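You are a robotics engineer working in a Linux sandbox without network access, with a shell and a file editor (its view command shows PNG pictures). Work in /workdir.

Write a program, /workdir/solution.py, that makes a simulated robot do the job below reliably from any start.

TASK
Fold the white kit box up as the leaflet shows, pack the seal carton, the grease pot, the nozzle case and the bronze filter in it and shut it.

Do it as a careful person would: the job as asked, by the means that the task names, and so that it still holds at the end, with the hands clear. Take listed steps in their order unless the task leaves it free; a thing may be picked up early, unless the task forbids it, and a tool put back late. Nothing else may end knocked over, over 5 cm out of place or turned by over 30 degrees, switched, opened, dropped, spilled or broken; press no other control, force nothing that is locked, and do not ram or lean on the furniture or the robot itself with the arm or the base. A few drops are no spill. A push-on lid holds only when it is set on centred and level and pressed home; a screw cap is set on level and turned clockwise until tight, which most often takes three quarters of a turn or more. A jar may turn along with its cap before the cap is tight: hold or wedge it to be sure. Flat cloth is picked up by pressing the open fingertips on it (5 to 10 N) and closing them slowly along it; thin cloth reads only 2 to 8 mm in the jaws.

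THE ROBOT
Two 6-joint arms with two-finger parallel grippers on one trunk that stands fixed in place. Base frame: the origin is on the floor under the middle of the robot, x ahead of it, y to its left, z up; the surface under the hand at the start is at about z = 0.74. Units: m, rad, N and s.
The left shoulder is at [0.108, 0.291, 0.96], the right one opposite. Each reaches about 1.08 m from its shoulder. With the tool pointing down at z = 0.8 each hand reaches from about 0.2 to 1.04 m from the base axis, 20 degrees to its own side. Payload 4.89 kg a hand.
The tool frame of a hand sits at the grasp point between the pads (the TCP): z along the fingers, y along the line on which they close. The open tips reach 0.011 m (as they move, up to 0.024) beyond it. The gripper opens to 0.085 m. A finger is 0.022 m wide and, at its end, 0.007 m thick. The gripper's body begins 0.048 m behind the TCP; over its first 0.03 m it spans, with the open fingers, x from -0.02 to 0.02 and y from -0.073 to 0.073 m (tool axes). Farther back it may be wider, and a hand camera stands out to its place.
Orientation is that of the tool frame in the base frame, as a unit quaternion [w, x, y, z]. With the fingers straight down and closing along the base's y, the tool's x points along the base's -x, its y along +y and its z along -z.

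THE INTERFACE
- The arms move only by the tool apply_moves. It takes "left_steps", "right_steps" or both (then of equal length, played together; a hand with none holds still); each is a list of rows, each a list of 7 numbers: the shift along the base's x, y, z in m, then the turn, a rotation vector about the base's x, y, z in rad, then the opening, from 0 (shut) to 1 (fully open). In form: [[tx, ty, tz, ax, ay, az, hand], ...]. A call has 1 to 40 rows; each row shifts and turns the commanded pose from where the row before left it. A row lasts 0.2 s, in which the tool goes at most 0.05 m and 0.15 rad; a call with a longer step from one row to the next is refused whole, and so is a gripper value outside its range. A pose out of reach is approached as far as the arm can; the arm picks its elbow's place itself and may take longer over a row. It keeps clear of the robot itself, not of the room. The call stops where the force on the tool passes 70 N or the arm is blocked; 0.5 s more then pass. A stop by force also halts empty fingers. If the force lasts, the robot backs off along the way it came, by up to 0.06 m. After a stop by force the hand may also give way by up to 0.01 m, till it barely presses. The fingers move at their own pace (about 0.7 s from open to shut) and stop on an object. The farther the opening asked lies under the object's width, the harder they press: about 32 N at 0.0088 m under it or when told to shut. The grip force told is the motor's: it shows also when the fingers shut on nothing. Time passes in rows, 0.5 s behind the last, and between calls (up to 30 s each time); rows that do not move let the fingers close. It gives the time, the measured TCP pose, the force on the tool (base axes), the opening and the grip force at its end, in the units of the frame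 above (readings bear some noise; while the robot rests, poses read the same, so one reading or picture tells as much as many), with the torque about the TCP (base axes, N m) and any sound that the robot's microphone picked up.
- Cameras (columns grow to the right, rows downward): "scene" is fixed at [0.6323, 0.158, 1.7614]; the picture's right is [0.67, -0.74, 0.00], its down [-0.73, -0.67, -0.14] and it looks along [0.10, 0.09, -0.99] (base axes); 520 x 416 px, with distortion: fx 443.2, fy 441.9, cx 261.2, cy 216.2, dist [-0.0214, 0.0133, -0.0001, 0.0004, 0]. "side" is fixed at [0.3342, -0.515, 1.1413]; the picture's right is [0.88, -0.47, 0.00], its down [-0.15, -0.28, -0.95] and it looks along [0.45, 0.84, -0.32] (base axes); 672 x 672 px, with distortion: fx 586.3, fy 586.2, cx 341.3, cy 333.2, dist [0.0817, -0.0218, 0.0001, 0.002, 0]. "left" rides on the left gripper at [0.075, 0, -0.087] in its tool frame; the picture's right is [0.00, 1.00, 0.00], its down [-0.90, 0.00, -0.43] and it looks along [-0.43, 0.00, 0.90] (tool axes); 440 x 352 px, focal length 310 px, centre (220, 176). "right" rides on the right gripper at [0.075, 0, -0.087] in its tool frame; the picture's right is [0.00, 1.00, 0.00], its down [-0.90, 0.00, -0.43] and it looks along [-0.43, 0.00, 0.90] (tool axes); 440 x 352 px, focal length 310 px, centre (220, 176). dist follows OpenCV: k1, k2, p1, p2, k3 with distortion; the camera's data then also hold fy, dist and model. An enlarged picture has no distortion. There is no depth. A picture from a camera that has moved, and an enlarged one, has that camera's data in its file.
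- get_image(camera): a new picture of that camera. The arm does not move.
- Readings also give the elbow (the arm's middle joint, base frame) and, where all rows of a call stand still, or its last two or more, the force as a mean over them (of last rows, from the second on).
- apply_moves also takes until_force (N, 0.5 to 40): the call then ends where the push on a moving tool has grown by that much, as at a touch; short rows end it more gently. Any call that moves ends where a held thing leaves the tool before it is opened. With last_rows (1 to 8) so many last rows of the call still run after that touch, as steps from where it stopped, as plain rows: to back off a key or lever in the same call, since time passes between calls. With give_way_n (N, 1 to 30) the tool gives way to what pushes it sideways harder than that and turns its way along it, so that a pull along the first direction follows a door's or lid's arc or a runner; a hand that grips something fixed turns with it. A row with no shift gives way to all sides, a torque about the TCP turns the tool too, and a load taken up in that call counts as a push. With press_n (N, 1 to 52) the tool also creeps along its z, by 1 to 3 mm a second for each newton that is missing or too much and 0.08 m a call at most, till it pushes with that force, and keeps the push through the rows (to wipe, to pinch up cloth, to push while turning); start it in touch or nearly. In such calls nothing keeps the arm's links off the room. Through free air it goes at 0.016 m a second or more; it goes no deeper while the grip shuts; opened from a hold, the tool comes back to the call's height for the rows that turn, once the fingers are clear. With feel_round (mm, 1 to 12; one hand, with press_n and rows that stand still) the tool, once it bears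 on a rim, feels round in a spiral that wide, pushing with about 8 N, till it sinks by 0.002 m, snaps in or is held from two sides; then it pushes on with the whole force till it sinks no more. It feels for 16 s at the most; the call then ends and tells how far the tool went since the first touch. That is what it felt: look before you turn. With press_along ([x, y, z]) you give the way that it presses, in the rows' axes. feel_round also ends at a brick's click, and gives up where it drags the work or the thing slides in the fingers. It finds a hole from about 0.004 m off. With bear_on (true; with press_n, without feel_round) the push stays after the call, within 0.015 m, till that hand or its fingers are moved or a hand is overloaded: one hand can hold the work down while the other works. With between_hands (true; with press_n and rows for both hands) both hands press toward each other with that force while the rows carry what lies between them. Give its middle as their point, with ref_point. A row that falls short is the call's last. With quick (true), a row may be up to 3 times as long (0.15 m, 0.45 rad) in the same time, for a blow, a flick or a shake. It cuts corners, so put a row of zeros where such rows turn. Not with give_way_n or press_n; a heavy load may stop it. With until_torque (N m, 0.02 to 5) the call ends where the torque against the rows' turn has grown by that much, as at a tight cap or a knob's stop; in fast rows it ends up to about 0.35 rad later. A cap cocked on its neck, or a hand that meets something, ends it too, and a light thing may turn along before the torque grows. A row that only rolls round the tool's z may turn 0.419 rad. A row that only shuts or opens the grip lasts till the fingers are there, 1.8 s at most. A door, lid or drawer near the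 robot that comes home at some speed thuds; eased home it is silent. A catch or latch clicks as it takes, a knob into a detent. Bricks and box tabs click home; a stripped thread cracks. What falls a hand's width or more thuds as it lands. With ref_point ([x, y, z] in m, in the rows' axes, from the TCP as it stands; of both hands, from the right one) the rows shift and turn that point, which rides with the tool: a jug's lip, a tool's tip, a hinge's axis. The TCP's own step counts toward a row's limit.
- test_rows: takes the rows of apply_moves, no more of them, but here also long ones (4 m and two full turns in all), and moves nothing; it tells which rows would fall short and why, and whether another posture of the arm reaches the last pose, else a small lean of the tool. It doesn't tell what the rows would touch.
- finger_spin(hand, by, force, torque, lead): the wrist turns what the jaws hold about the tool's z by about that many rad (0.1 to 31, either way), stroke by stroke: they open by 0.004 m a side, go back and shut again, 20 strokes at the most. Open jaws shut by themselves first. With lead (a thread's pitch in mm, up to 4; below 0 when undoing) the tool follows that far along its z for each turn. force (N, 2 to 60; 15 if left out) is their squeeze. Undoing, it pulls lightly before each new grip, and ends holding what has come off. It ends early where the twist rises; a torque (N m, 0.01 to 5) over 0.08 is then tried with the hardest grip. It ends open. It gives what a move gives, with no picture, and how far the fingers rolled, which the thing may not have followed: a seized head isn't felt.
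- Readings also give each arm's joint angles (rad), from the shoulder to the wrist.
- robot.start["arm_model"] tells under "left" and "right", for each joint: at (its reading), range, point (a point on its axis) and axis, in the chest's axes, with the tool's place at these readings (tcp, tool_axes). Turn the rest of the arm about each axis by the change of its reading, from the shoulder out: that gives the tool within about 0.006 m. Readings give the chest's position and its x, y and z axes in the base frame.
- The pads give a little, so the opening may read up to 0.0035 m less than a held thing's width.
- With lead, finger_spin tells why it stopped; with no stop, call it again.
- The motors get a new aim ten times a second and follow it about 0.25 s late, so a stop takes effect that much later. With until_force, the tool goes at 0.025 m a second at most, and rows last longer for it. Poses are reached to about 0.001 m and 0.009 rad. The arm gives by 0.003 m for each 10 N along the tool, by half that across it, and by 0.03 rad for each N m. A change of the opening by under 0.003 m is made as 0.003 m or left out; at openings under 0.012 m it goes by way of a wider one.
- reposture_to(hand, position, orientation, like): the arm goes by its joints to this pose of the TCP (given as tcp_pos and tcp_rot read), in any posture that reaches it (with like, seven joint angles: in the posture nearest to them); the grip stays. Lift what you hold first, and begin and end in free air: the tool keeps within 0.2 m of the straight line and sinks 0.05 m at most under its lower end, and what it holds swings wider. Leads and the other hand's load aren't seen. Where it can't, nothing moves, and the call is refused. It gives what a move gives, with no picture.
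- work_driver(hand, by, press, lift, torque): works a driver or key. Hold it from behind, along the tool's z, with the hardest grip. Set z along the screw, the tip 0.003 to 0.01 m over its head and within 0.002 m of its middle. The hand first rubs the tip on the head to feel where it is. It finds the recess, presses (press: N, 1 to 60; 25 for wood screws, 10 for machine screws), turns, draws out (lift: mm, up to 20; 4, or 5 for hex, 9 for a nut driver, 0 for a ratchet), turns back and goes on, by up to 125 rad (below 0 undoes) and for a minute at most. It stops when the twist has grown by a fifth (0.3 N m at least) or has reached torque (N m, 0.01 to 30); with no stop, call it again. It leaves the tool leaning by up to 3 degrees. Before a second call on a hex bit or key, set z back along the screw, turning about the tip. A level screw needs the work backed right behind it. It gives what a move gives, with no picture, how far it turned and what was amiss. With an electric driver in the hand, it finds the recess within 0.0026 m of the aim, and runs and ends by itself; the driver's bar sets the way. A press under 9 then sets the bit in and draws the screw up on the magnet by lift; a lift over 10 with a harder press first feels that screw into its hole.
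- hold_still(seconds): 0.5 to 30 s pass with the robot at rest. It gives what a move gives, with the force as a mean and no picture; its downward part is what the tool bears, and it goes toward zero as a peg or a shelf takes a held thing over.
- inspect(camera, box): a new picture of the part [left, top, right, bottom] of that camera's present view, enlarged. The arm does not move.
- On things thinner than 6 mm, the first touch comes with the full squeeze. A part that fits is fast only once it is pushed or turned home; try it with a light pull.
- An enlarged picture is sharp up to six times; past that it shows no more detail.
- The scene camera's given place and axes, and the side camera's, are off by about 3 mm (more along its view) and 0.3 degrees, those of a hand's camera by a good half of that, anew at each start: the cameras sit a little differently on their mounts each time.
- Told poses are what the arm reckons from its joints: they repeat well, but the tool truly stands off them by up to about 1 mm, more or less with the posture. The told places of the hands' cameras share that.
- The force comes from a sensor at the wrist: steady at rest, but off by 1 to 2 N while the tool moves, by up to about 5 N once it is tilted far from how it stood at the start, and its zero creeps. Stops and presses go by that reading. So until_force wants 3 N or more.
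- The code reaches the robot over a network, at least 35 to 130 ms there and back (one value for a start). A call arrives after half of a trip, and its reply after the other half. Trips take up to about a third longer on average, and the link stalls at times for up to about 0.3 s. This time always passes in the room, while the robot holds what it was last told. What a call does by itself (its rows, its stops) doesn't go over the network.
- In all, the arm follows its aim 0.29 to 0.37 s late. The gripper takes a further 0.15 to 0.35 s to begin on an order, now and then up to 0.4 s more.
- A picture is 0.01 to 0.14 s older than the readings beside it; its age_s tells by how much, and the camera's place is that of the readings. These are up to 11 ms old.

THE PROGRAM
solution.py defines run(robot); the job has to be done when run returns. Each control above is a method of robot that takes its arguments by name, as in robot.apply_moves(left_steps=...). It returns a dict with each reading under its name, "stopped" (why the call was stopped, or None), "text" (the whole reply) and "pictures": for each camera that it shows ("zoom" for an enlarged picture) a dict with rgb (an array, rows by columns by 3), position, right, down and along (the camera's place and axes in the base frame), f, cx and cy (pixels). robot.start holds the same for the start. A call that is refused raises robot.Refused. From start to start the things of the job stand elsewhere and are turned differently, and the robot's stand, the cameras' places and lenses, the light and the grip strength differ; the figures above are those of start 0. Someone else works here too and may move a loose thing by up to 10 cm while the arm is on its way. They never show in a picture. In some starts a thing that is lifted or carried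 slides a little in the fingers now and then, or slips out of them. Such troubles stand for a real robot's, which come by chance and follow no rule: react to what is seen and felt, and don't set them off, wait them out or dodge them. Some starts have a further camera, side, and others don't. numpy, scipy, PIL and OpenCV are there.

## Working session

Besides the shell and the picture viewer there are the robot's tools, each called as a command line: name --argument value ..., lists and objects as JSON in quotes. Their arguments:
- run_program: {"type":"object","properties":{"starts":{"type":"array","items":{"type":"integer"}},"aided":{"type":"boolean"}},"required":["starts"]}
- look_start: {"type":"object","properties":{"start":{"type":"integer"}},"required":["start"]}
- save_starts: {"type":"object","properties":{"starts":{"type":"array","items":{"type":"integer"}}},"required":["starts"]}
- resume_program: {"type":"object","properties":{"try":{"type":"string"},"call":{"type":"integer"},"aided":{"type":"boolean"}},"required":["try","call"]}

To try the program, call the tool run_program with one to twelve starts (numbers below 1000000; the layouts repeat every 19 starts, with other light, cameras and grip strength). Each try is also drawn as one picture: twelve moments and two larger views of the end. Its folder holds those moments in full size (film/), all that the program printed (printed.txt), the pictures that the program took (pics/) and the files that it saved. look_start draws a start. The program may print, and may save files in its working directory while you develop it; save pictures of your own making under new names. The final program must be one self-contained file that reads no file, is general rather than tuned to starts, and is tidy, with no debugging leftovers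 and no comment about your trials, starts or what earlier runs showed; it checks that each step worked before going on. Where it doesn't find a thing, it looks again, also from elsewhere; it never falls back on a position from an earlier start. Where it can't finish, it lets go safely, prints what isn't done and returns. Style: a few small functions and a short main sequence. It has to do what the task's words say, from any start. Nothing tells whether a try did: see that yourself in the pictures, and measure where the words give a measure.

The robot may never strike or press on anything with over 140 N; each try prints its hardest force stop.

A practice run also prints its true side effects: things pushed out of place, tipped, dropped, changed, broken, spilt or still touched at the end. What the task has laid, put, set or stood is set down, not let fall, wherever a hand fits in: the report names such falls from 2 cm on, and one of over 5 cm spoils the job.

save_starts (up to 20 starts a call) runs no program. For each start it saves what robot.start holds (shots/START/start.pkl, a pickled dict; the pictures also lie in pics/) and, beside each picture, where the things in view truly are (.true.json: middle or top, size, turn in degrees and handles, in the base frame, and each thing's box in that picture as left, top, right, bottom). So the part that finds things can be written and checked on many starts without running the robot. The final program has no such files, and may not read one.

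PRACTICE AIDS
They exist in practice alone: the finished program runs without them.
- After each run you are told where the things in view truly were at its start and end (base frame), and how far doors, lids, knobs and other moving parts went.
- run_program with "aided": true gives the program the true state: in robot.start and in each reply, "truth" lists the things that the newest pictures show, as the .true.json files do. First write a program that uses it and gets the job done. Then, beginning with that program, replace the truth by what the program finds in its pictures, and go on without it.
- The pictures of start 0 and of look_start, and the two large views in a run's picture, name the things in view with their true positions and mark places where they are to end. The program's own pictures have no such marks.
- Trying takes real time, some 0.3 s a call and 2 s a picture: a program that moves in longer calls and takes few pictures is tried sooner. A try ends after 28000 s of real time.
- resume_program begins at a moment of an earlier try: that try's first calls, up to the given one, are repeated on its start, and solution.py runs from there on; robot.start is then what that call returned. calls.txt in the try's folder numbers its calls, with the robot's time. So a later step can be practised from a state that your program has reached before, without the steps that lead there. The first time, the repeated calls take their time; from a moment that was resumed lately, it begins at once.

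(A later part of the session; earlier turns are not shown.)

```bash
cd /workdir; cat work/src/p2d.py; grep get_image runs/098_start3016/calls.txt | sed -n 20,45p | tr '\n' ';'; ls runs/098_start3016/pics/*.png | sed 's/.*\///' | tr '\n' ' '
```

```text
# ---------------------------------------------------------------- the box in pictures

def blank_panels():
    """Each panel of the flat blank: its parent, a point of its crease, its outward heading, its outline."""
    def strip(x0, half0, x1, half1):
        return [(x0, half0), (x1, half1), (x1, -half1), (x0, -half0)]

    panels = {"base": (None, (0, 0), 0, strip(-69, 86.5, 69, 86.5)),
              "front wall": ("base", (-69, 0), 180, strip(-69, 88, -112, 88)),
              "wall top": ("front wall", (-112, 0), 180, strip(-112, 88, -119, 84)),
              "inner wall": ("wall top", (-119, 0), 180, strip(-119, 84, -160, 81)),
              "back wall": ("base", (69, 0), 0, strip(69, 87, 112.3, 87)),
              "lid": ("back wall", (112.3, 0), 0, strip(112.3, 82.5, 240, 82.5)),
              "tuck": ("lid", (240, 0), 0, strip(240, 77, 275, 65.5))}
    for hand, s in SIGN.items():
        for name, parent, crease, out, corners in [
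            ("side", "base", (0, 86.5), 90, [(-66.3, 86.5), (66.3, 86.5), (66.3, 129.7), (-66.3, 129.7)]),
            ("front ear", hand + " side", (-66, 0), 180,
             [(-66, 90), (-121.4, 90), (-121.4, 118), (-102, 127.7), (-66, 127.7)]),
            ("back ear", hand + " side", (66, 0), 0,
             [(66, 90), (116, 90), (116, 118), (96.5, 127.7), (66, 127.7)]),
            ("tab", "inner wall", (-160, 0), 180, [(-160, 30), (-163, 32), (-163, 64), (-160, 66)]),
            ("wing", "lid", (0, 82), 90,
             [(118.7, 82), (125, 95.5), (142, 109.5), (157, 117), (220.5, 117), (233.5, 82)]),
        ]:
            panels[hand + " " + name] = parent, np.multiply(crease, (1, s)), out * s, np.multiply(corners, (1, s))
    return panels


PANELS = blank_panels()
Match = namedtuple("Match", "box angles scale sound")


def folded(name, points, angles):
    """Where points of a panel of the flat blank are once the creases stand at these angles."""
    while name:
        parent, crease, out, _ = PANELS[name]
        if angles.get(name):
            pivot = np.array([*crease, 1.5])
            points = pivot + leaning(-unit(out) * angles[name]).apply(points - pivot)
        name = parent
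    return points


def lying(angles):
    """The names of the panels that lie on the table."""
    return [name for name, (_, _, _, corners) in PANELS.items()
            if folded(name, np.insert(corners, 2, 0, axis=1), angles)[:, 2].max() < 10]


def silhouette(box, angles, eye, names=PANELS):
    """Each panel's white face as it covers the table when seen from the point eye."""
    faces = []
    for name in names:
        flat = np.array([(*corner, z) for z in (0, 3) for corner in PANELS[name][3]])
        under, over = np.split(box.world(folded(name, flat, angles)), 2)
        face = over if (over[0] - under[0]) @ (eye - over[0]) > 0 else under
        faces.append(eye[:2] + (face - eye)[:, :2] * (eye[2] - box.origin[2]) / (eye[2] - face[:, 2:]))
    return faces


def covered(faces, xs, ys):
    """Which of the cells xs by ys lie in some convex faces."""
    cells = np.zeros((len(xs), len(ys)), np.uint8)
    for face in faces:
        cv2.fillConvexPoly(cells, np.int32((face - [xs[0], ys[0]])[:, ::-1] / (xs[1] - xs[0]) * 16), 1, shift=4)
    return cells


def footprint(box, angles, xs, ys, names=PANELS):
    return covered(silhouette(box, angles, box.world([0, 0, 1e5]), names), xs, ys)


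def border(material):
    """The cells (column, row) round the large patches of a material."""
    contours = cv2.findContours(np.uint8(material > 0.5), cv2.RETR_EXTERNAL, cv2.CHAIN_APPROX_NONE)[0]
    return np.vstack([np.zeros((0, 2), int)] + [contour[:, 0] for contour in contours if len(contour) > 300])


class Sight:
    """What a picture shows of the table round the box."""

    def __init__(self, picture, near, front):
        self.eye, (x, y, z) = np.array(picture["position"]) * 1000, near.world([55, 0, 0])
        self.xs, self.ys = np.arange(max(x - 300, front + 3), x + 300), np.arange(y - 300, y + 300)
        seen = materials(picture, self.xs, self.ys, z)
        self.white, self.wood = seen["white"], seen["wood"]
        j, i = np.vstack([border(seen["card"]), border(seen["white"])]).T
        self.bare = cv2.erode(self.wood, square(7))  # without the card's brown cut edges
        bordering = cv2.dilate(self.bare, square(15))[i, j] > 0.7
        self.rim = np.c_[self.xs[i], self.ys[j]][bordering & (i > 0)]

    def agreement(self, box, angles, leeway=1):
        """How many more square mm of card than of wood lie within the box's outline."""
        cells = covered(silhouette(box, angles, self.eye), self.xs, self.ys)
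        wide, narrow = cv2.dilate(cells, square(leeway)), cv2.erode(cells, square(leeway))
        return np.vdot(self.white, wide) - np.vdot(self.wood, narrow)

    def crease(self, box, angles, name):
        """The angle of a crease at which the box's outline best parts the card from the wood."""
        def merit(angle, leeway):
            return self.agreement(box, {**angles, name: angle}, leeway) - 0.6 * abs(angle - angles.get(name, 0))

        rough = max(range(-35 if "ear" in name else 0, 111, 5), key=lambda angle: merit(angle, 5))
        return max(range(rough - 6, rough + 7), key=lambda angle: merit(angle, 1))

    def exposed(self, box, angles):
        """How many square mm of bare table show where card should lie. Raised panels can look like wood."""
        flat, upright = (covered(silhouette(box, angles, self.eye, names), self.xs, self.ys)
                         for names in (lying(angles), PANELS.keys() - lying(angles)))
        return self.bare[flat > upright].sum()

    def distances(self, box, angles):
        """How far outside the box's outline each point of the table lies, in cells of half a mm."""
        xs, ys = (np.arange(cells[0], cells[-1], 0.5) for cells in (self.xs, self.ys))
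        inside = cv2.morphologyEx(covered(silhouette(box, angles, self.eye), xs, ys), cv2.MORPH_CLOSE, square(9))
        beyond, within = (cv2.distanceTransform(cells, cv2.DIST_L2, 5) for cells in (1 - inside, inside))
        return (beyond - within + inside) / 2

    def fit(self, box, angles, scale_doubt):
        """Fit the outline to the card's rim: the share of the rim it explains, the frame, the picture's scale."""
        def misfit(v):  # v: shift, turn, blur of the rim, scale error in %
            points = np.insert(rim + (rim - self.eye[:2]) * v[4] / 100, 2, 0, axis=1)
            cells = 2 * (box.world(box.sub(*v[:3]).local(points))[:, :2] - [self.xs[0], self.ys[0]])
            return map_coordinates(distances, cells.T, float, order=1, mode="nearest") - v[3]

        rim, v = self.rim, np.array([0, 0, 0, 0.5, 0])
        for reach in (5, 2, 0.7):
            distances = self.distances(box, angles)
            rim = rim[misfit(v) < 60]
            if len(rim) < 200:
                return 0, box, 1
            v = least_squares(lambda u: np.r_[misfit(u), 0.1 * (u - v), [u[3] - 0.5, u[4] / scale_doubt] * 40], v,
                              loss="cauchy", f_scale=reach, xtol=1e-3).x
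            share, box, v[:3] = np.mean(abs(misfit(v)) < 3.5), box.sub(*v[:3]), 0
        return share, box, 1 + v[4] / 100

    def match(self, box, angles, creases, scale_doubt):
        """Measure some creases and the box's place by turns."""
        for _ in range(2):
            for name in creases:
                angles = {**angles, name: self.crease(box, angles, name)}
            share, box, scale = self.fit(box, angles, scale_doubt)
        log('   fit %.2f e%.0f (%.1f %.1f %.2f)' % (share, self.exposed(box, angles), *box.origin[:2], box.heading), {k: angles[k] for k in creases})
        return Match(box, angles, scale, share > 0.55 and self.exposed(box, angles) < 400)


def spot_box(pictures, angles, table):
    """The frame in which the box's footprint best matches the card in some pictures."""
    views = [materials(picture, CHART_X[::2], CHART_Y[::2], table) for picture in pictures]
    card = np.float32(np.clip(sum(seen["card"] - seen["wood"] for seen in views), -1, 1))
    cells, margin, best = np.arange(-300, 301, 4), square(9), (-np.inf, None)
    for heading in range(-180, 180, 3):
        under = np.float32(footprint(Frame(0, 0, 0, heading), angles, cells, cells))
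        kernel = 2 * under - 0.8 * cv2.erode(under, margin) - cv2.dilate(under, margin)
        score = cv2.filter2D(card, -1, kernel, borderType=cv2.BORDER_CONSTANT)
        i, j = np.unravel_index(score.argmax(), score.shape)
        if score[i, j] > best[0]:
            best = score[i, j], Frame(CHART_X[2 * i], CHART_Y[2 * j], table, heading)
    return best[1]


69 176.2 s get_image;96 233.7 s get_image;98 239.9 s get_image;124 292.7 s get_image;126 299.0 s get_image;128 302.9 s get_image;130 306.5 s get_image;132 309.0 s get_image;133 309.2 s get_image;135 316.2 s get_image;137 320.4 s get_image;139 323.9 s get_image;141 326.4 s get_image;142 326.6 s get_image;146 335.7 s get_image;148 339.6 s get_image;150 343.1 s get_image;152 345.6 s get_image;153 345.8 s get_image;155 352.4 s get_image;157 356.7 s get_image;159 360.2 s get_image;161 362.7 s get_image;162 362.9 s get_image;166 371.9 s get_image;168 375.6 s get_image;000_left.png 000_right.png 000_scene.png 000_side.png 002_right.png 005_left.png 007_left.png 015_right.png 017_left.png 020_left.png 023_left.png 035_right.png 037_left.png 040_left.png 043_left.png 054_right.png 057_left.png 059_left.png 062_left.png 073_left.png 084_left.png 087_left.png 089_left.png 092_left.png 123_left.png 126_left.png 155_left.png 157_left.png 160_right.png 162_left.png 164_left.png 165_scene.png 167_left.png 169_right.png 171_left.png 174_left.png 175_scene.png 179_left.png 181_right.png 183_left.png 186_left.png 187_scene.png 189_left.png 191_right.png 193_left.png 195_left.png 196_scene.png 200_left.png 202_right.png 204_left.png 206_left.png 207_scene.png 209_left.png 211_right.png 213_left.png 215_left.png 216_scene.png 220_left.png 222_right.png 224_left.png 226_left.png 227_scene.png 229_left.png 231_right.png 233_left.png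 235_left.png 236_scene.png 240_left.png 242_right.png 244_left.png 246_left.png 247_scene.png 249_left.png 251_right.png 253_left.png 255_left.png 256_scene.png 
```

```bash
cd /workdir; cmp solution.py work/snap/final_3.py && echo same; ls runs | tail -15; ls runs/098_start3016/pics | tail -60 | tr '\n' ' '; cat runs/098_start3016/printed.txt | tail -20
```

```text
same
097_start2015
097_start2016
097_start2017
098_start3006
098_start3007
098_start3008
098_start3009
098_start3010
098_start3011
098_start3012
098_start3013
098_start3014
098_start3015
098_start3016
098_start3018
200_left.json 200_left.png 202_right.json 202_right.png 204_left.json 204_left.png 206_left.json 206_left.png 207_scene.json 207_scene.png 209_left.json 209_left.png 211_right.json 211_right.png 213_left.json 213_left.png 215_left.json 215_left.png 216_scene.json 216_scene.png 220_left.json 220_left.png 222_right.json 222_right.png 224_left.json 224_left.png 226_left.json 226_left.png 227_scene.json 227_scene.png 229_left.json 229_left.png 231_right.json 231_right.png 233_left.json 233_left.png 235_left.json 235_left.png 236_scene.json 236_scene.png 240_left.json 240_left.png 242_right.json 242_right.png 244_left.json 244_left.png 246_left.json 246_left.png 247_scene.json 247_scene.png 249_left.json 249_left.png 251_right.json 251_right.png 253_left.json 253_left.png 255_left.json 255_left.png 256_scene.json 256_scene.png Trouble (fold the right ears in): the box does not look as it should.
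Trouble (fold the right ears in): the box does not look as it should.
Trouble (fold the right ears in): the box does not look as it should.
Trouble (fold the right ears in): the box does not look as it should.
Trouble (fold the right ears in): the box does not look as it should.
Not done: fold the right ears in, and all that follows it.
```

View /workdir/runs/098_start3016/pics/157_left.png

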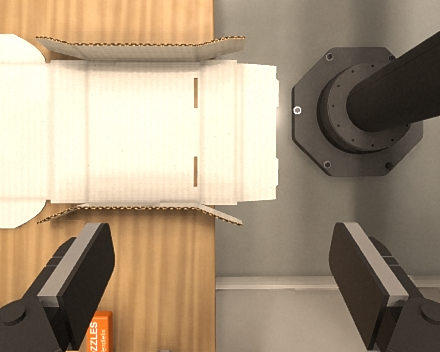

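```bash
cd /workdir; cat solution.py | sed -n 1,520p
```

```text
"""Fold the kit box up, pack the four parts in it and shut it.

Lengths are in mm, angles in degrees and forces in N. The box's frame lies on the table under the
middle of its base, with x toward the lid and y to the left.
"""
import re
from collections import namedtuple
from contextlib import suppress

import cv2
import numpy as np
from scipy.ndimage import map_coordinates
from scipy.optimize import least_squares
from scipy.spatial.transform import Rotation

HANDS = ("left", "right")
SIGN = {"left": 1, "right": -1}
OTHER = {"left": "right", "right": "left"}
HIGH = 120  # fingertips at this height clear the bottles and the box's walls
WOOD = np.float32([190, 155, 108])  # pictures are balanced so that the table has this colour
CHART_X, CHART_Y = np.arange(250, 1150, 2.0), np.arange(-350, 700, 2.0)  # the area that is searched

# shows_at: the height of the part's colour; berth: its place in the box
Part = namedtuple("Part", "name colour length width bore shows_at berth")
PARTS = [Part("nozzle case", "orange", 62, 26, 0, 9, (-10, -38)),
         Part("bronze filter", "bronze", 29, 29, 17, 21, (42, -38)),
         Part("seal carton", "green", 56, 40, 0, 9, (-14, 34)),
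         Part("grease pot", "blue", 38, 38, 0, 17, (39, 34))]


class Setback(Exception):
    """A step did not go as it should."""


def require(condition, complaint):
    if not condition:
        raise Setback(complaint)


# ---------------------------------------------------------------- poses and motion

def unit(angle):
    return np.array([np.cos(np.radians(angle)), np.sin(np.radians(angle))])


def wrap(angle, period=360):
    return (angle + period / 2) % period - period / 2


def leaning(lean):
    return Rotation.from_rotvec([-lean[1], lean[0], 0], degrees=True)


def attitude(pose):
    """The tool's rotation in a pose [x, y, z, camera heading, lean in x, lean in y, gap]."""
    return leaning(pose[4:6]) * Rotation.from_euler("xz", [180, pose[3]], degrees=True)


def finger_length(gap):
    """How far the fingertips stand beyond the TCP."""
    return np.interp(gap, [0, 21, 42.5, 64, 85], [24.2, 24.4, 22.5, 18.2, 11.1])


class Frame:
    """An upright frame, placed and turned in the base frame."""

    def __init__(self, x, y, z, heading=0):
        self.origin, self.heading = np.array([x, y, z], float), heading
        self.turn = Rotation.from_euler("z", heading, degrees=True)

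    def world(self, points):
        return self.origin + self.turn.apply(points)

    def local(self, points):
        return self.turn.inv().apply(points - self.origin)

    def sub(self, x, y, heading=0):
        return Frame(*self.world([x, y, 0]), self.heading + heading)

    def tip(self, x, y, z, cam, lean=0, roll=0, gap=0, beside=(0, 0)):
        """The pose that puts the fingertips, or a point beside them (tool x, y), at x, y, z.

        The hand's camera stands out toward the heading cam. The hand leans that way by lean,
        and toward cam + 90 by roll.
        """
        tilt = lean * unit(self.heading + cam) + roll * unit(self.heading + cam + 90)
        pose = np.array([*self.world([x, y, z]), (self.heading + cam) % 360, *tilt, gap])
        pose[:3] -= attitude(pose).apply([*beside, finger_length(gap)])
        return pose


def raised(pose, by):
    return pose + [0, 0, by, 0, 0, 0, 0]


def opened(pose, gap):
    return np.append(pose[:6], gap)


def rows_through(poses):
    """The rows of apply_moves that lead from each pose to the next."""
    return [[*map(float, (*(b - a)[:3] / 1000, *(attitude(b) * attitude(a).inv()).as_rotvec(), min(b[6] / 85, 1)))]
            for a, b in zip(poses, poses[1:])]


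class Arms:
    """The two arms, moved through absolute poses."""

    def __init__(self, robot):
        self.robot, self.reading, self.clicks = robot, robot.start, 0
        self.aim = {hand: self.measured(hand) for hand in HANDS}

    def gap(self, hand):
        return self.reading[hand + "_finger_gap"] * 1000

    def force(self, hand):
        return np.array(self.reading[hand + "_ft_force"])

    def measured(self, hand):
        rotation = Rotation.from_quat(np.roll(self.reading[hand + "_tcp_rot"], -1))
        up = rotation.apply([0, 0, -1])
        lean = np.degrees(up[:2] / np.sinc(np.arccos(min(up[2], 1)) / np.pi))
        side = (leaning(lean).inv() * rotation).apply([1, 0, 0])
        cam = np.degrees(np.arctan2(side[1], side[0])) % 360
        return np.array([*np.array(self.reading[hand + "_tcp_pos"]) * 1000, cam, *lean, self.gap(hand)])

    def tips(self, hand):
        pose = self.measured(hand)
        return pose[:3] + attitude(pose).apply([0, 0, finger_length(pose[6])])

    def settle(self, *hands):
        """Take the measured poses as the commanded ones, which holds for unloaded hands."""
        for hand in hands:
            self.aim[hand] = opened(self.measured(hand), self.aim[hand][6])

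    def call(self, name, **arguments):
        try:
            self.reading = getattr(self.robot, name)(**arguments)
        except self.robot.Refused as refusal:
            raise Setback(refusal) from refusal
        self.clicks += self.reading["text"].count("click")

    def split(self, paths, step, turn):
        """Cut the hands' paths into rows of at most step mm and turn degrees."""
        paths = {hand: np.vstack([self.aim[hand], path]) for hand, path in paths.items()}
        legs = np.diff(list(paths.values()), axis=1)
        sizes = np.maximum(np.linalg.norm(legs[..., :3], axis=2) / step, np.linalg.norm(legs[..., 3:6], axis=2) / turn)
        counts = np.maximum(1, np.ceil(sizes.max(axis=0) - 1e-6)).astype(int)
        return {hand: [opened(pose, b[6]) for a, b, count in zip(path, path[1:], counts)
                       for pose in np.linspace(a, b, count + 1)[1:]] for hand, path in paths.items()}

    def move(self, paths, step=40, turn=8, laden=False, exact=True, **options):
        """Play {hand: pose or poses} together; tell whether an until_force ended the move."""
        poses = self.split(paths, step, turn)
        self.call("apply_moves", **options,
                  **{hand + "_steps": rows_through([self.aim[hand], *poses[hand][:40]]) for hand in poses})
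        stopped, short, played = self.reading["stopped"], "out of reach" in self.reading["text"], 40
        self.aim.update({hand: poses[hand][:40][-1] for hand in poses})
        if stopped or short or "press_n" in options:
            self.settle(*poses)
        if stopped and "left the tool" in stopped and not laden:  # the fingers have only come off the card
            stopped, played = None, int(re.search(r"row (\d+)", stopped)[1]) - 1
        require(not (short and exact), "a pose is out of reach")
        touched = bool(stopped) and "until_force" in options and ("changed by" in stopped or "limit" in stopped)
        require(touched or not stopped, stopped)
        rest = {hand: path[played:] for hand, path in poses.items() if path[played:]}
        return touched or (bool(rest) and self.move(rest, step, turn, laden, exact, **options))

    def travel(self, paths, exact=True):
        """Move through free air and come to rest."""
        paths = {hand: np.atleast_2d(path) for hand, path in paths.items()}
        self.move({hand: [*path, path[-1], path[-1]] for hand, path in paths.items()}, exact=exact)
        self.settle(*paths)

    def lower(self, hand, pose):
        """Feel the way to a pose; tell whether something was touched before it."""
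        return self.move({hand: pose}, step=2.5, until_force=4)

    def grip(self, hand, gap):
        self.move({hand: [opened(self.aim[hand], gap)] * 2})
        return self.gap(hand)

    def wait(self, seconds):
        self.call("hold_still", seconds=seconds)

    def picture(self, camera):
        return self.robot.get_image(camera=camera)["pictures"][camera]


# ---------------------------------------------------------------- pictures

def seen_from_above(picture, xs, ys, z):
    """The picture's colours at the points xs (rows) by ys (columns) of the level z; NaN off the picture."""
    points = np.dstack([*np.meshgrid(xs, ys, indexing="ij"), np.full((len(xs), len(ys)), z)])
    axes = np.transpose([picture[name] for name in ("right", "down", "along")])
    u, v, depth = np.moveaxis((points / 1000 - picture["position"]) @ axes, 2, 0)
    u, v = u / np.maximum(depth, 1e-3), v / np.maximum(depth, 1e-3)
    k1, k2, p1, p2, k3 = picture.get("dist", [0] * 5)
    r2 = np.minimum(u * u + v * v, 1)
    swell = 1 + r2 * (k1 + r2 * (k2 + r2 * k3))
    column = picture["cx"] + picture["f"] * (u * swell + 2 * p1 * u * v + p2 * (r2 + 2 * u * u))
    row = picture["cy"] + picture.get("fy", picture["f"]) * (v * swell + 2 * p2 * u * v + p1 * (r2 + 2 * v * v))
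    return cv2.remap(np.float32(picture["rgb"]), np.float32(column - 0.5), np.float32(row - 0.5),
                     cv2.INTER_LINEAR, borderValue=(np.nan,) * 3)


def square(size):
    return np.ones((size, size))


def ramp(value, low, high):
    return np.nan_to_num(np.clip((value - low) / (high - low), 0, 1))


def materials(picture, xs, ys, z):
    """Maps, from 0 to 1, of wood, white card (in shade too, or well lit) and each part's colour.

    The wood sets the white balance.
    """
    pixels = np.float32(picture["rgb"][::3, ::3]).reshape(-1, 3)
    pixels = pixels[(pixels[:, 2] < 0.78 * pixels[:, 0]) & (pixels.mean(axis=1) > 50)]
    gain = WOOD / np.median(pixels, axis=0) if len(pixels) else 1
    r, g, b = np.moveaxis(seen_from_above(picture, xs, ys, z) * gain + 4, 2, 0)
    cool, light = np.log(b / r) + 0.54, ramp(r + g + b, 0, 1000)
    orange = ramp(r - g - 0.44 * (r - b), 4, 12) * ramp(r - b, 15, 35) * ramp((g - b) - 0.15 * (r - b), 0, 8)
    bronze = ramp(-cool, 0.12, 0.25) * (1 - orange) * ramp(r - g, 5, 15)
    glare = ramp(light, 0.55, 0.65)
    green, blue = ramp(g - np.maximum(r, b), 4, 14) * (1 - glare), ramp(b - np.maximum(r, g), 10, 25) * (1 - glare)
    plain = 1 - np.max([orange, bronze, green, blue], axis=0)
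    white = ramp(cool, 0.14, 0.34) * plain
    return {"wood": ramp(-cool, -0.34, -0.14) * ramp(light, 0.15, 0.22) * plain,
            "white": white * ramp(light, 0.15, 0.22), "card": white * ramp(light, 0.33, 0.42),
            "orange": orange, "bronze": bronze, "green": green, "blue": blue, "light": light}


def shape(part, heading, grown=0):
    """A part's outline, filled, in cells of 1 mm."""
    x, y = np.mgrid[-44:45, -44:45]
    if part.length == part.width:
        return np.float32(np.hypot(x, y) <= part.width / 2 + grown)
    along, across = np.abs([x * c + y * s for c, s in (unit(heading), unit(heading + 90))])
    return np.float32((along <= part.length / 2 + grown) & (across <= part.width / 2 + grown))


def average(image, kernel):
    return cv2.filter2D(np.float32(image), -1, kernel / kernel.sum())[44:-44, 44:-44]


def match_part(part, picture, near, span=20):
    """How well, from 0 to 1, a part shows within span of the frame near, and its frame."""
    xs, ys = (c + np.arange(-span - 44, span + 45) for c in near.origin[:2])
    seen = materials(picture, xs, ys, near.origin[2] + part.shows_at)
    colour, ground = seen[part.colour], seen["wood"] + seen["card"]
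    best = 0, near
    for heading in range(0, 180 if part.length > part.width else 1, 4):
        body, rim = shape(part, heading), shape(part, heading) - shape(part, heading, -3)
        around = shape(part, heading, 9) - shape(part, heading, 2)
        score = average(cv2.dilate(colour, square(3)), rim) * (1 + average(ground - colour, around)) / 2
        if part.bore:
            bore, ring = shape(part, heading, part.bore / 2 - part.width / 2 - 2), shape(part, heading, -1.5)
            ring -= shape(part, heading, part.bore / 2 - part.width / 2 + 1)
            shine = average(seen["light"], ring)
            shade = 1 - average(seen["light"], bore) / (shine + 0.01)
            score *= ramp(np.maximum(shade, average(ground, bore)), -0.1, 0.25) * ramp(shine, 0.18, 0.3)
        else:
            score *= average(colour + seen["card"], body)
        i, j = np.unravel_index(score.argmax(), score.shape)
        if score[i, j] > best[0]:
            best = score[i, j], Frame(xs[i + 44], ys[j + 44], near.origin[2], heading)
    return best


def spot_part(part, pictures, table):
    """The best match for a part among the patches of its colour in some pictures."""
    matches = [(0, None)]
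    for picture in pictures:
        patches = materials(picture, CHART_X, CHART_Y, table + part.shows_at)[part.colour] > 0.5
        stats = cv2.connectedComponentsWithStats(np.uint8(patches))[2][1:]
        matches += [match_part(part, picture, Frame(CHART_X[top + h // 2], CHART_Y[left + w // 2], table))
                    for left, top, w, h, area in stats if 25 < area < 1200]
    return max(matches, key=lambda match: match[0])


# ---------------------------------------------------------------- the box in pictures

def blank_panels():
    """Each panel of the flat blank: its parent, a point of its crease, its outward heading, its outline."""
    def strip(x0, half0, x1, half1):
        return [(x0, half0), (x1, half1), (x1, -half1), (x0, -half0)]

    panels = {"base": (None, (0, 0), 0, strip(-69, 86.5, 69, 86.5)),
              "front wall": ("base", (-69, 0), 180, strip(-69, 88, -112, 88)),
              "wall top": ("front wall", (-112, 0), 180, strip(-112, 88, -119, 84)),
              "inner wall": ("wall top", (-119, 0), 180, strip(-119, 84, -160, 81)),
              "back wall": ("base", (69, 0), 0, strip(69, 87, 112.3, 87)),
              "lid": ("back wall", (112.3, 0), 0, strip(112.3, 82.5, 240, 82.5)),
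              "tuck": ("lid", (240, 0), 0, strip(240, 77, 275, 65.5))}
    for hand, s in SIGN.items():
        for name, parent, crease, out, corners in [
            ("side", "base", (0, 86.5), 90, [(-66.3, 86.5), (66.3, 86.5), (66.3, 129.7), (-66.3, 129.7)]),
            ("front ear", hand + " side", (-66, 0), 180,
             [(-66, 90), (-121.4, 90), (-121.4, 118), (-102, 127.7), (-66, 127.7)]),
            ("back ear", hand + " side", (66, 0), 0,
             [(66, 90), (116, 90), (116, 118), (96.5, 127.7), (66, 127.7)]),
            ("tab", "inner wall", (-160, 0), 180, [(-160, 30), (-163, 32), (-163, 64), (-160, 66)]),
            ("wing", "lid", (0, 82), 90,
             [(118.7, 82), (125, 95.5), (142, 109.5), (157, 117), (220.5, 117), (233.5, 82)]),
        ]:
            panels[hand + " " + name] = parent, np.multiply(crease, (1, s)), out * s, np.multiply(corners, (1, s))
    return panels


PANELS = blank_panels()
Match = namedtuple("Match", "box angles scale sound")


def folded(name, points, angles):
    """Where points of a panel of the flat blank are once the creases stand at these angles."""
    while name:
        parent, crease, out, _ = PANELS[name]
        if angles.get(name):
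            pivot = np.array([*crease, 1.5])
            points = pivot + leaning(-unit(out) * angles[name]).apply(points - pivot)
        name = parent
    return points


def lying(angles):
    """The names of the panels that lie on the table."""
    return [name for name, (_, _, _, corners) in PANELS.items()
            if folded(name, np.insert(corners, 2, 0, axis=1), angles)[:, 2].max() < 10]


def silhouette(box, angles, eye, names=PANELS):
    """Each panel's white face as it covers the table when seen from the point eye."""
    faces = []
    for name in names:
        flat = np.array([(*corner, z) for z in (0, 3) for corner in PANELS[name][3]])
        under, over = np.split(box.world(folded(name, flat, angles)), 2)
        face = over if (over[0] - under[0]) @ (eye - over[0]) > 0 else under
        faces.append(eye[:2] + (face - eye)[:, :2] * (eye[2] - box.origin[2]) / (eye[2] - face[:, 2:]))
    return faces


def covered(faces, xs, ys):
    """Which of the cells xs by ys lie in some convex faces."""
    cells = np.zeros((len(xs), len(ys)), np.uint8)
    for face in faces:
        cv2.fillConvexPoly(cells, np.int32((face - [xs[0], ys[0]])[:, ::-1] / (xs[1] - xs[0]) * 16), 1, shift=4)
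    return cells


def footprint(box, angles, xs, ys, names=PANELS):
    return covered(silhouette(box, angles, box.world([0, 0, 1e5]), names), xs, ys)


def border(material):
    """The cells (column, row) round the large patches of a material."""
    contours = cv2.findContours(np.uint8(material > 0.5), cv2.RETR_EXTERNAL, cv2.CHAIN_APPROX_NONE)[0]
    return np.vstack([np.zeros((0, 2), int)] + [contour[:, 0] for contour in contours if len(contour) > 300])


class Sight:
    """What a picture shows of the table round the box."""

    def __init__(self, picture, near, front):
        self.eye, (x, y, z) = np.array(picture["position"]) * 1000, near.world([55, 0, 0])
        self.xs, self.ys = np.arange(max(x - 300, front + 3), x + 300), np.arange(y - 300, y + 300)
        seen = materials(picture, self.xs, self.ys, z)
        self.white, self.wood = seen["white"], seen["wood"]
        j, i = np.vstack([border(seen["card"]), border(seen["white"])]).T
        self.bare = cv2.erode(self.wood, square(7))  # without the card's brown cut edges
        bordering = cv2.dilate(self.bare, square(15))[i, j] > 0.7
        self.rim = np.c_[self.xs[i], self.ys[j]][bordering & (i > 0)]

    def agreement(self, box, angles, leeway=1):
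        """How many more square mm of card than of wood lie within the box's outline."""
        cells = covered(silhouette(box, angles, self.eye), self.xs, self.ys)
        wide, narrow = cv2.dilate(cells, square(leeway)), cv2.erode(cells, square(leeway))
        return np.vdot(self.white, wide) - np.vdot(self.wood, narrow)

    def crease(self, box, angles, name):
        """The angle of a crease at which the box's outline best parts the card from the wood."""
        def merit(angle, leeway):
            return self.agreement(box, {**angles, name: angle}, leeway) - 0.6 * abs(angle - angles.get(name, 0))

        rough = max(range(-35 if "ear" in name else 0, 111, 5), key=lambda angle: merit(angle, 5))
        return max(range(rough - 6, rough + 7), key=lambda angle: merit(angle, 1))

    def exposed(self, box, angles):
        """How many square mm of bare table show where card should lie. Raised panels can look like wood."""
        flat, upright = (covered(silhouette(box, angles, self.eye, names), self.xs, self.ys)
                         for names in (lying(angles), PANELS.keys() - lying(angles)))
        return self.bare[flat > upright].sum()

    def distances(self, box, angles):
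        """How far outside the box's outline each point of the table lies, in cells of half a mm."""
        xs, ys = (np.arange(cells[0], cells[-1], 0.5) for cells in (self.xs, self.ys))
        inside = cv2.morphologyEx(covered(silhouette(box, angles, self.eye), xs, ys), cv2.MORPH_CLOSE, square(9))
        beyond, within = (cv2.distanceTransform(cells, cv2.DIST_L2, 5) for cells in (1 - inside, inside))
        return (beyond - within + inside) / 2

    def fit(self, box, angles, scale_doubt):
        """Fit the outline to the card's rim: the share of the rim it explains, the frame, the picture's scale."""
        def misfit(v):  # v: shift, turn, blur of the rim, scale error in %
            points = np.insert(rim + (rim - self.eye[:2]) * v[4] / 100, 2, 0, axis=1)
            cells = 2 * (box.world(box.sub(*v[:3]).local(points))[:, :2] - [self.xs[0], self.ys[0]])
            return map_coordinates(distances, cells.T, float, order=1, mode="nearest") - v[3]

        rim, v = self.rim, np.array([0, 0, 0, 0.5, 0])
        for reach in (5, 2, 0.7):
            distances = self.distances(box, angles)
            rim = rim[misfit(v) < 60]
            if len(rim) < 200:
                return 0, box, 1
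            v = least_squares(lambda u: np.r_[misfit(u), 0.1 * (u - v), [u[3] - 0.5, u[4] / scale_doubt] * 40], v,
                              loss="cauchy", f_scale=reach, xtol=1e-3).x
            share, box, v[:3] = np.mean(abs(misfit(v)) < 3.5), box.sub(*v[:3]), 0
        return share, box, 1 + v[4] / 100

    def match(self, box, angles, creases, scale_doubt):
        """Measure some creases and the box's place by turns."""
        for _ in range(2):
            for name in creases:
                angles = {**angles, name: self.crease(box, angles, name)}
            share, box, scale = self.fit(box, angles, scale_doubt)
        return Match(box, angles, scale, share > 0.55 and self.exposed(box, angles) < 400)


def spot_box(pictures, angles, table):
    """The frame in which the box's footprint best matches the card in some pictures."""
    views = [materials(picture, CHART_X[::2], CHART_Y[::2], table) for picture in pictures]
    card = np.float32(np.clip(sum(seen["card"] - seen["wood"] for seen in views), -1, 1))
    cells, margin, best = np.arange(-300, 301, 4), square(9), (-np.inf, None)
    for heading in range(-180, 180, 3):
        under = np.float32(footprint(Frame(0, 0, 0, heading), angles, cells, cells))
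        kernel = 2 * under - 0.8 * cv2.erode(under, margin) - cv2.dilate(under, margin)
        score = cv2.filter2D(card, -1, kernel, borderType=cv2.BORDER_CONSTANT)
        i, j = np.unravel_index(score.argmax(), score.shape)
        if score[i, j] > best[0]:
            best = score[i, j], Frame(CHART_X[2 * i], CHART_Y[2 * j], table, heading)
    return best[1]


# ---------------------------------------------------------------- looking

ROUGH_TABLE = Frame(0, 0, 740)
FRONT_EYE = (-60, -15, 400)  # from here the front wall shows against the table


class Job:
    """The arms, and what is known of the table, the box and the parts."""

    def __init__(self, robot):
        self.arms = Arms(robot)
        self.table = ROUGH_TABLE
        self.front = self.row = self.wood = self.box = None
        self.angles, self.parts, self.offset, self.zoom = {}, {}, np.zeros(3), 1

    def rest(self):
        return {"left": self.table.tip(450, 360, 220, 180), "right": self.table.tip(450, -220, 220, 180)}

    def angle(self, crease):
        return self.angles.get(crease, 0)


def view(job, hand, x, y, height, cam=90, lean=-25):
    """A picture by a hand's camera from above x, y; it looks straight down at the default lean."""
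    pose = job.table.tip(x, y, height, cam, lean, gap=85)
    pose[:3] = job.table.world([x, y, height]) - attitude(pose).apply([75, 0, -87])
    job.arms.travel({**job.rest(), hand: pose})
    picture = job.arms.picture(hand)
    if hand == "right":
        return picture
    offset = Frame(0, 0, 0, cam - 90).world(job.offset) / 1000
    return {**picture, "position": picture["position"] + offset, "f": picture["f"] / job.zoom}


def chart(job, height=480):
    """Look over the whole table, and note where its bare wood and its edges are."""
    pictures = [view(job, hand, 620, y, height) for hand, y in (("right", -110), ("left", 150), ("left", 400))]
    wood = np.max([materials(picture, CHART_X, CHART_Y, job.table.origin[2])["wood"] for picture in pictures], axis=0)
    job.wood = cv2.medianBlur(np.uint8(wood > 0.5), 3)
    require(job.wood.mean() > 0.05, "the table is not in view")
    job.front = CHART_X[job.wood.sum(axis=1) > 60][0]
    job.row = min(CHART_Y[job.wood.sum(axis=0) > 60][-1] - 170, 470)  # farther out, the forearm would meet a wall
    return pictures


def find_parts(job):
    """Find all four parts; look from lower down and through the scene camera for any that does not show."""
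    pictures = chart(job)
    for more in (lambda: [], lambda: chart(job, 380), lambda: [job.arms.picture("scene")]):
        pictures += more()
        found = {part: spot_part(part, pictures, job.table.origin[2]) for part in PARTS}
        missing = [part.name for part, (score, _) in found.items() if score < 0.4]
        if not missing:
            job.parts = {part: place for part, (_, place) in found.items()}
            job.box = job.box or spot_box(pictures, job.angles, job.table.origin[2])
            return
    raise Setback("not found: " + ", ".join(missing))


def look(job, *creases, eye=(55, -15, 400), cam=90, lean=-25):
    """Measure the box's place and some creases, searching for the box if need be. Gives the picture's scale."""
    for shifts in ([(0, 0)], [(0, 0), (0, -10), (0, 10), (-10, 0), (10, 0)]):
        x, y, _ = job.box.world([*eye[:2], 0])
        sight = Sight(view(job, "left", min(x, 720 + 120 * unit(cam)[0]), y, eye[2], cam, lean), job.box, job.front)
        scale_doubt = 4 if job.zoom == 1 else 0.1
        matches = [sight.match(job.box.sub(*shift), job.angles, creases, scale_doubt) for shift in shifts]
        best = max(matches, key=lambda match: (match.sound, sight.agreement(match.box, match.angles)))
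        if best.sound:
            job.box, job.angles = best.box, best.angles
            return best.scale
        job.box = spot_box(chart(job) + [job.arms.picture("scene")], job.angles, job.table.origin[2])
    raise Setback("the box does not look as it should")


def look_across(job, hand, x, *creases):
    """Look at the flaps on one hand's side from the other side, so that they show against the table."""
```

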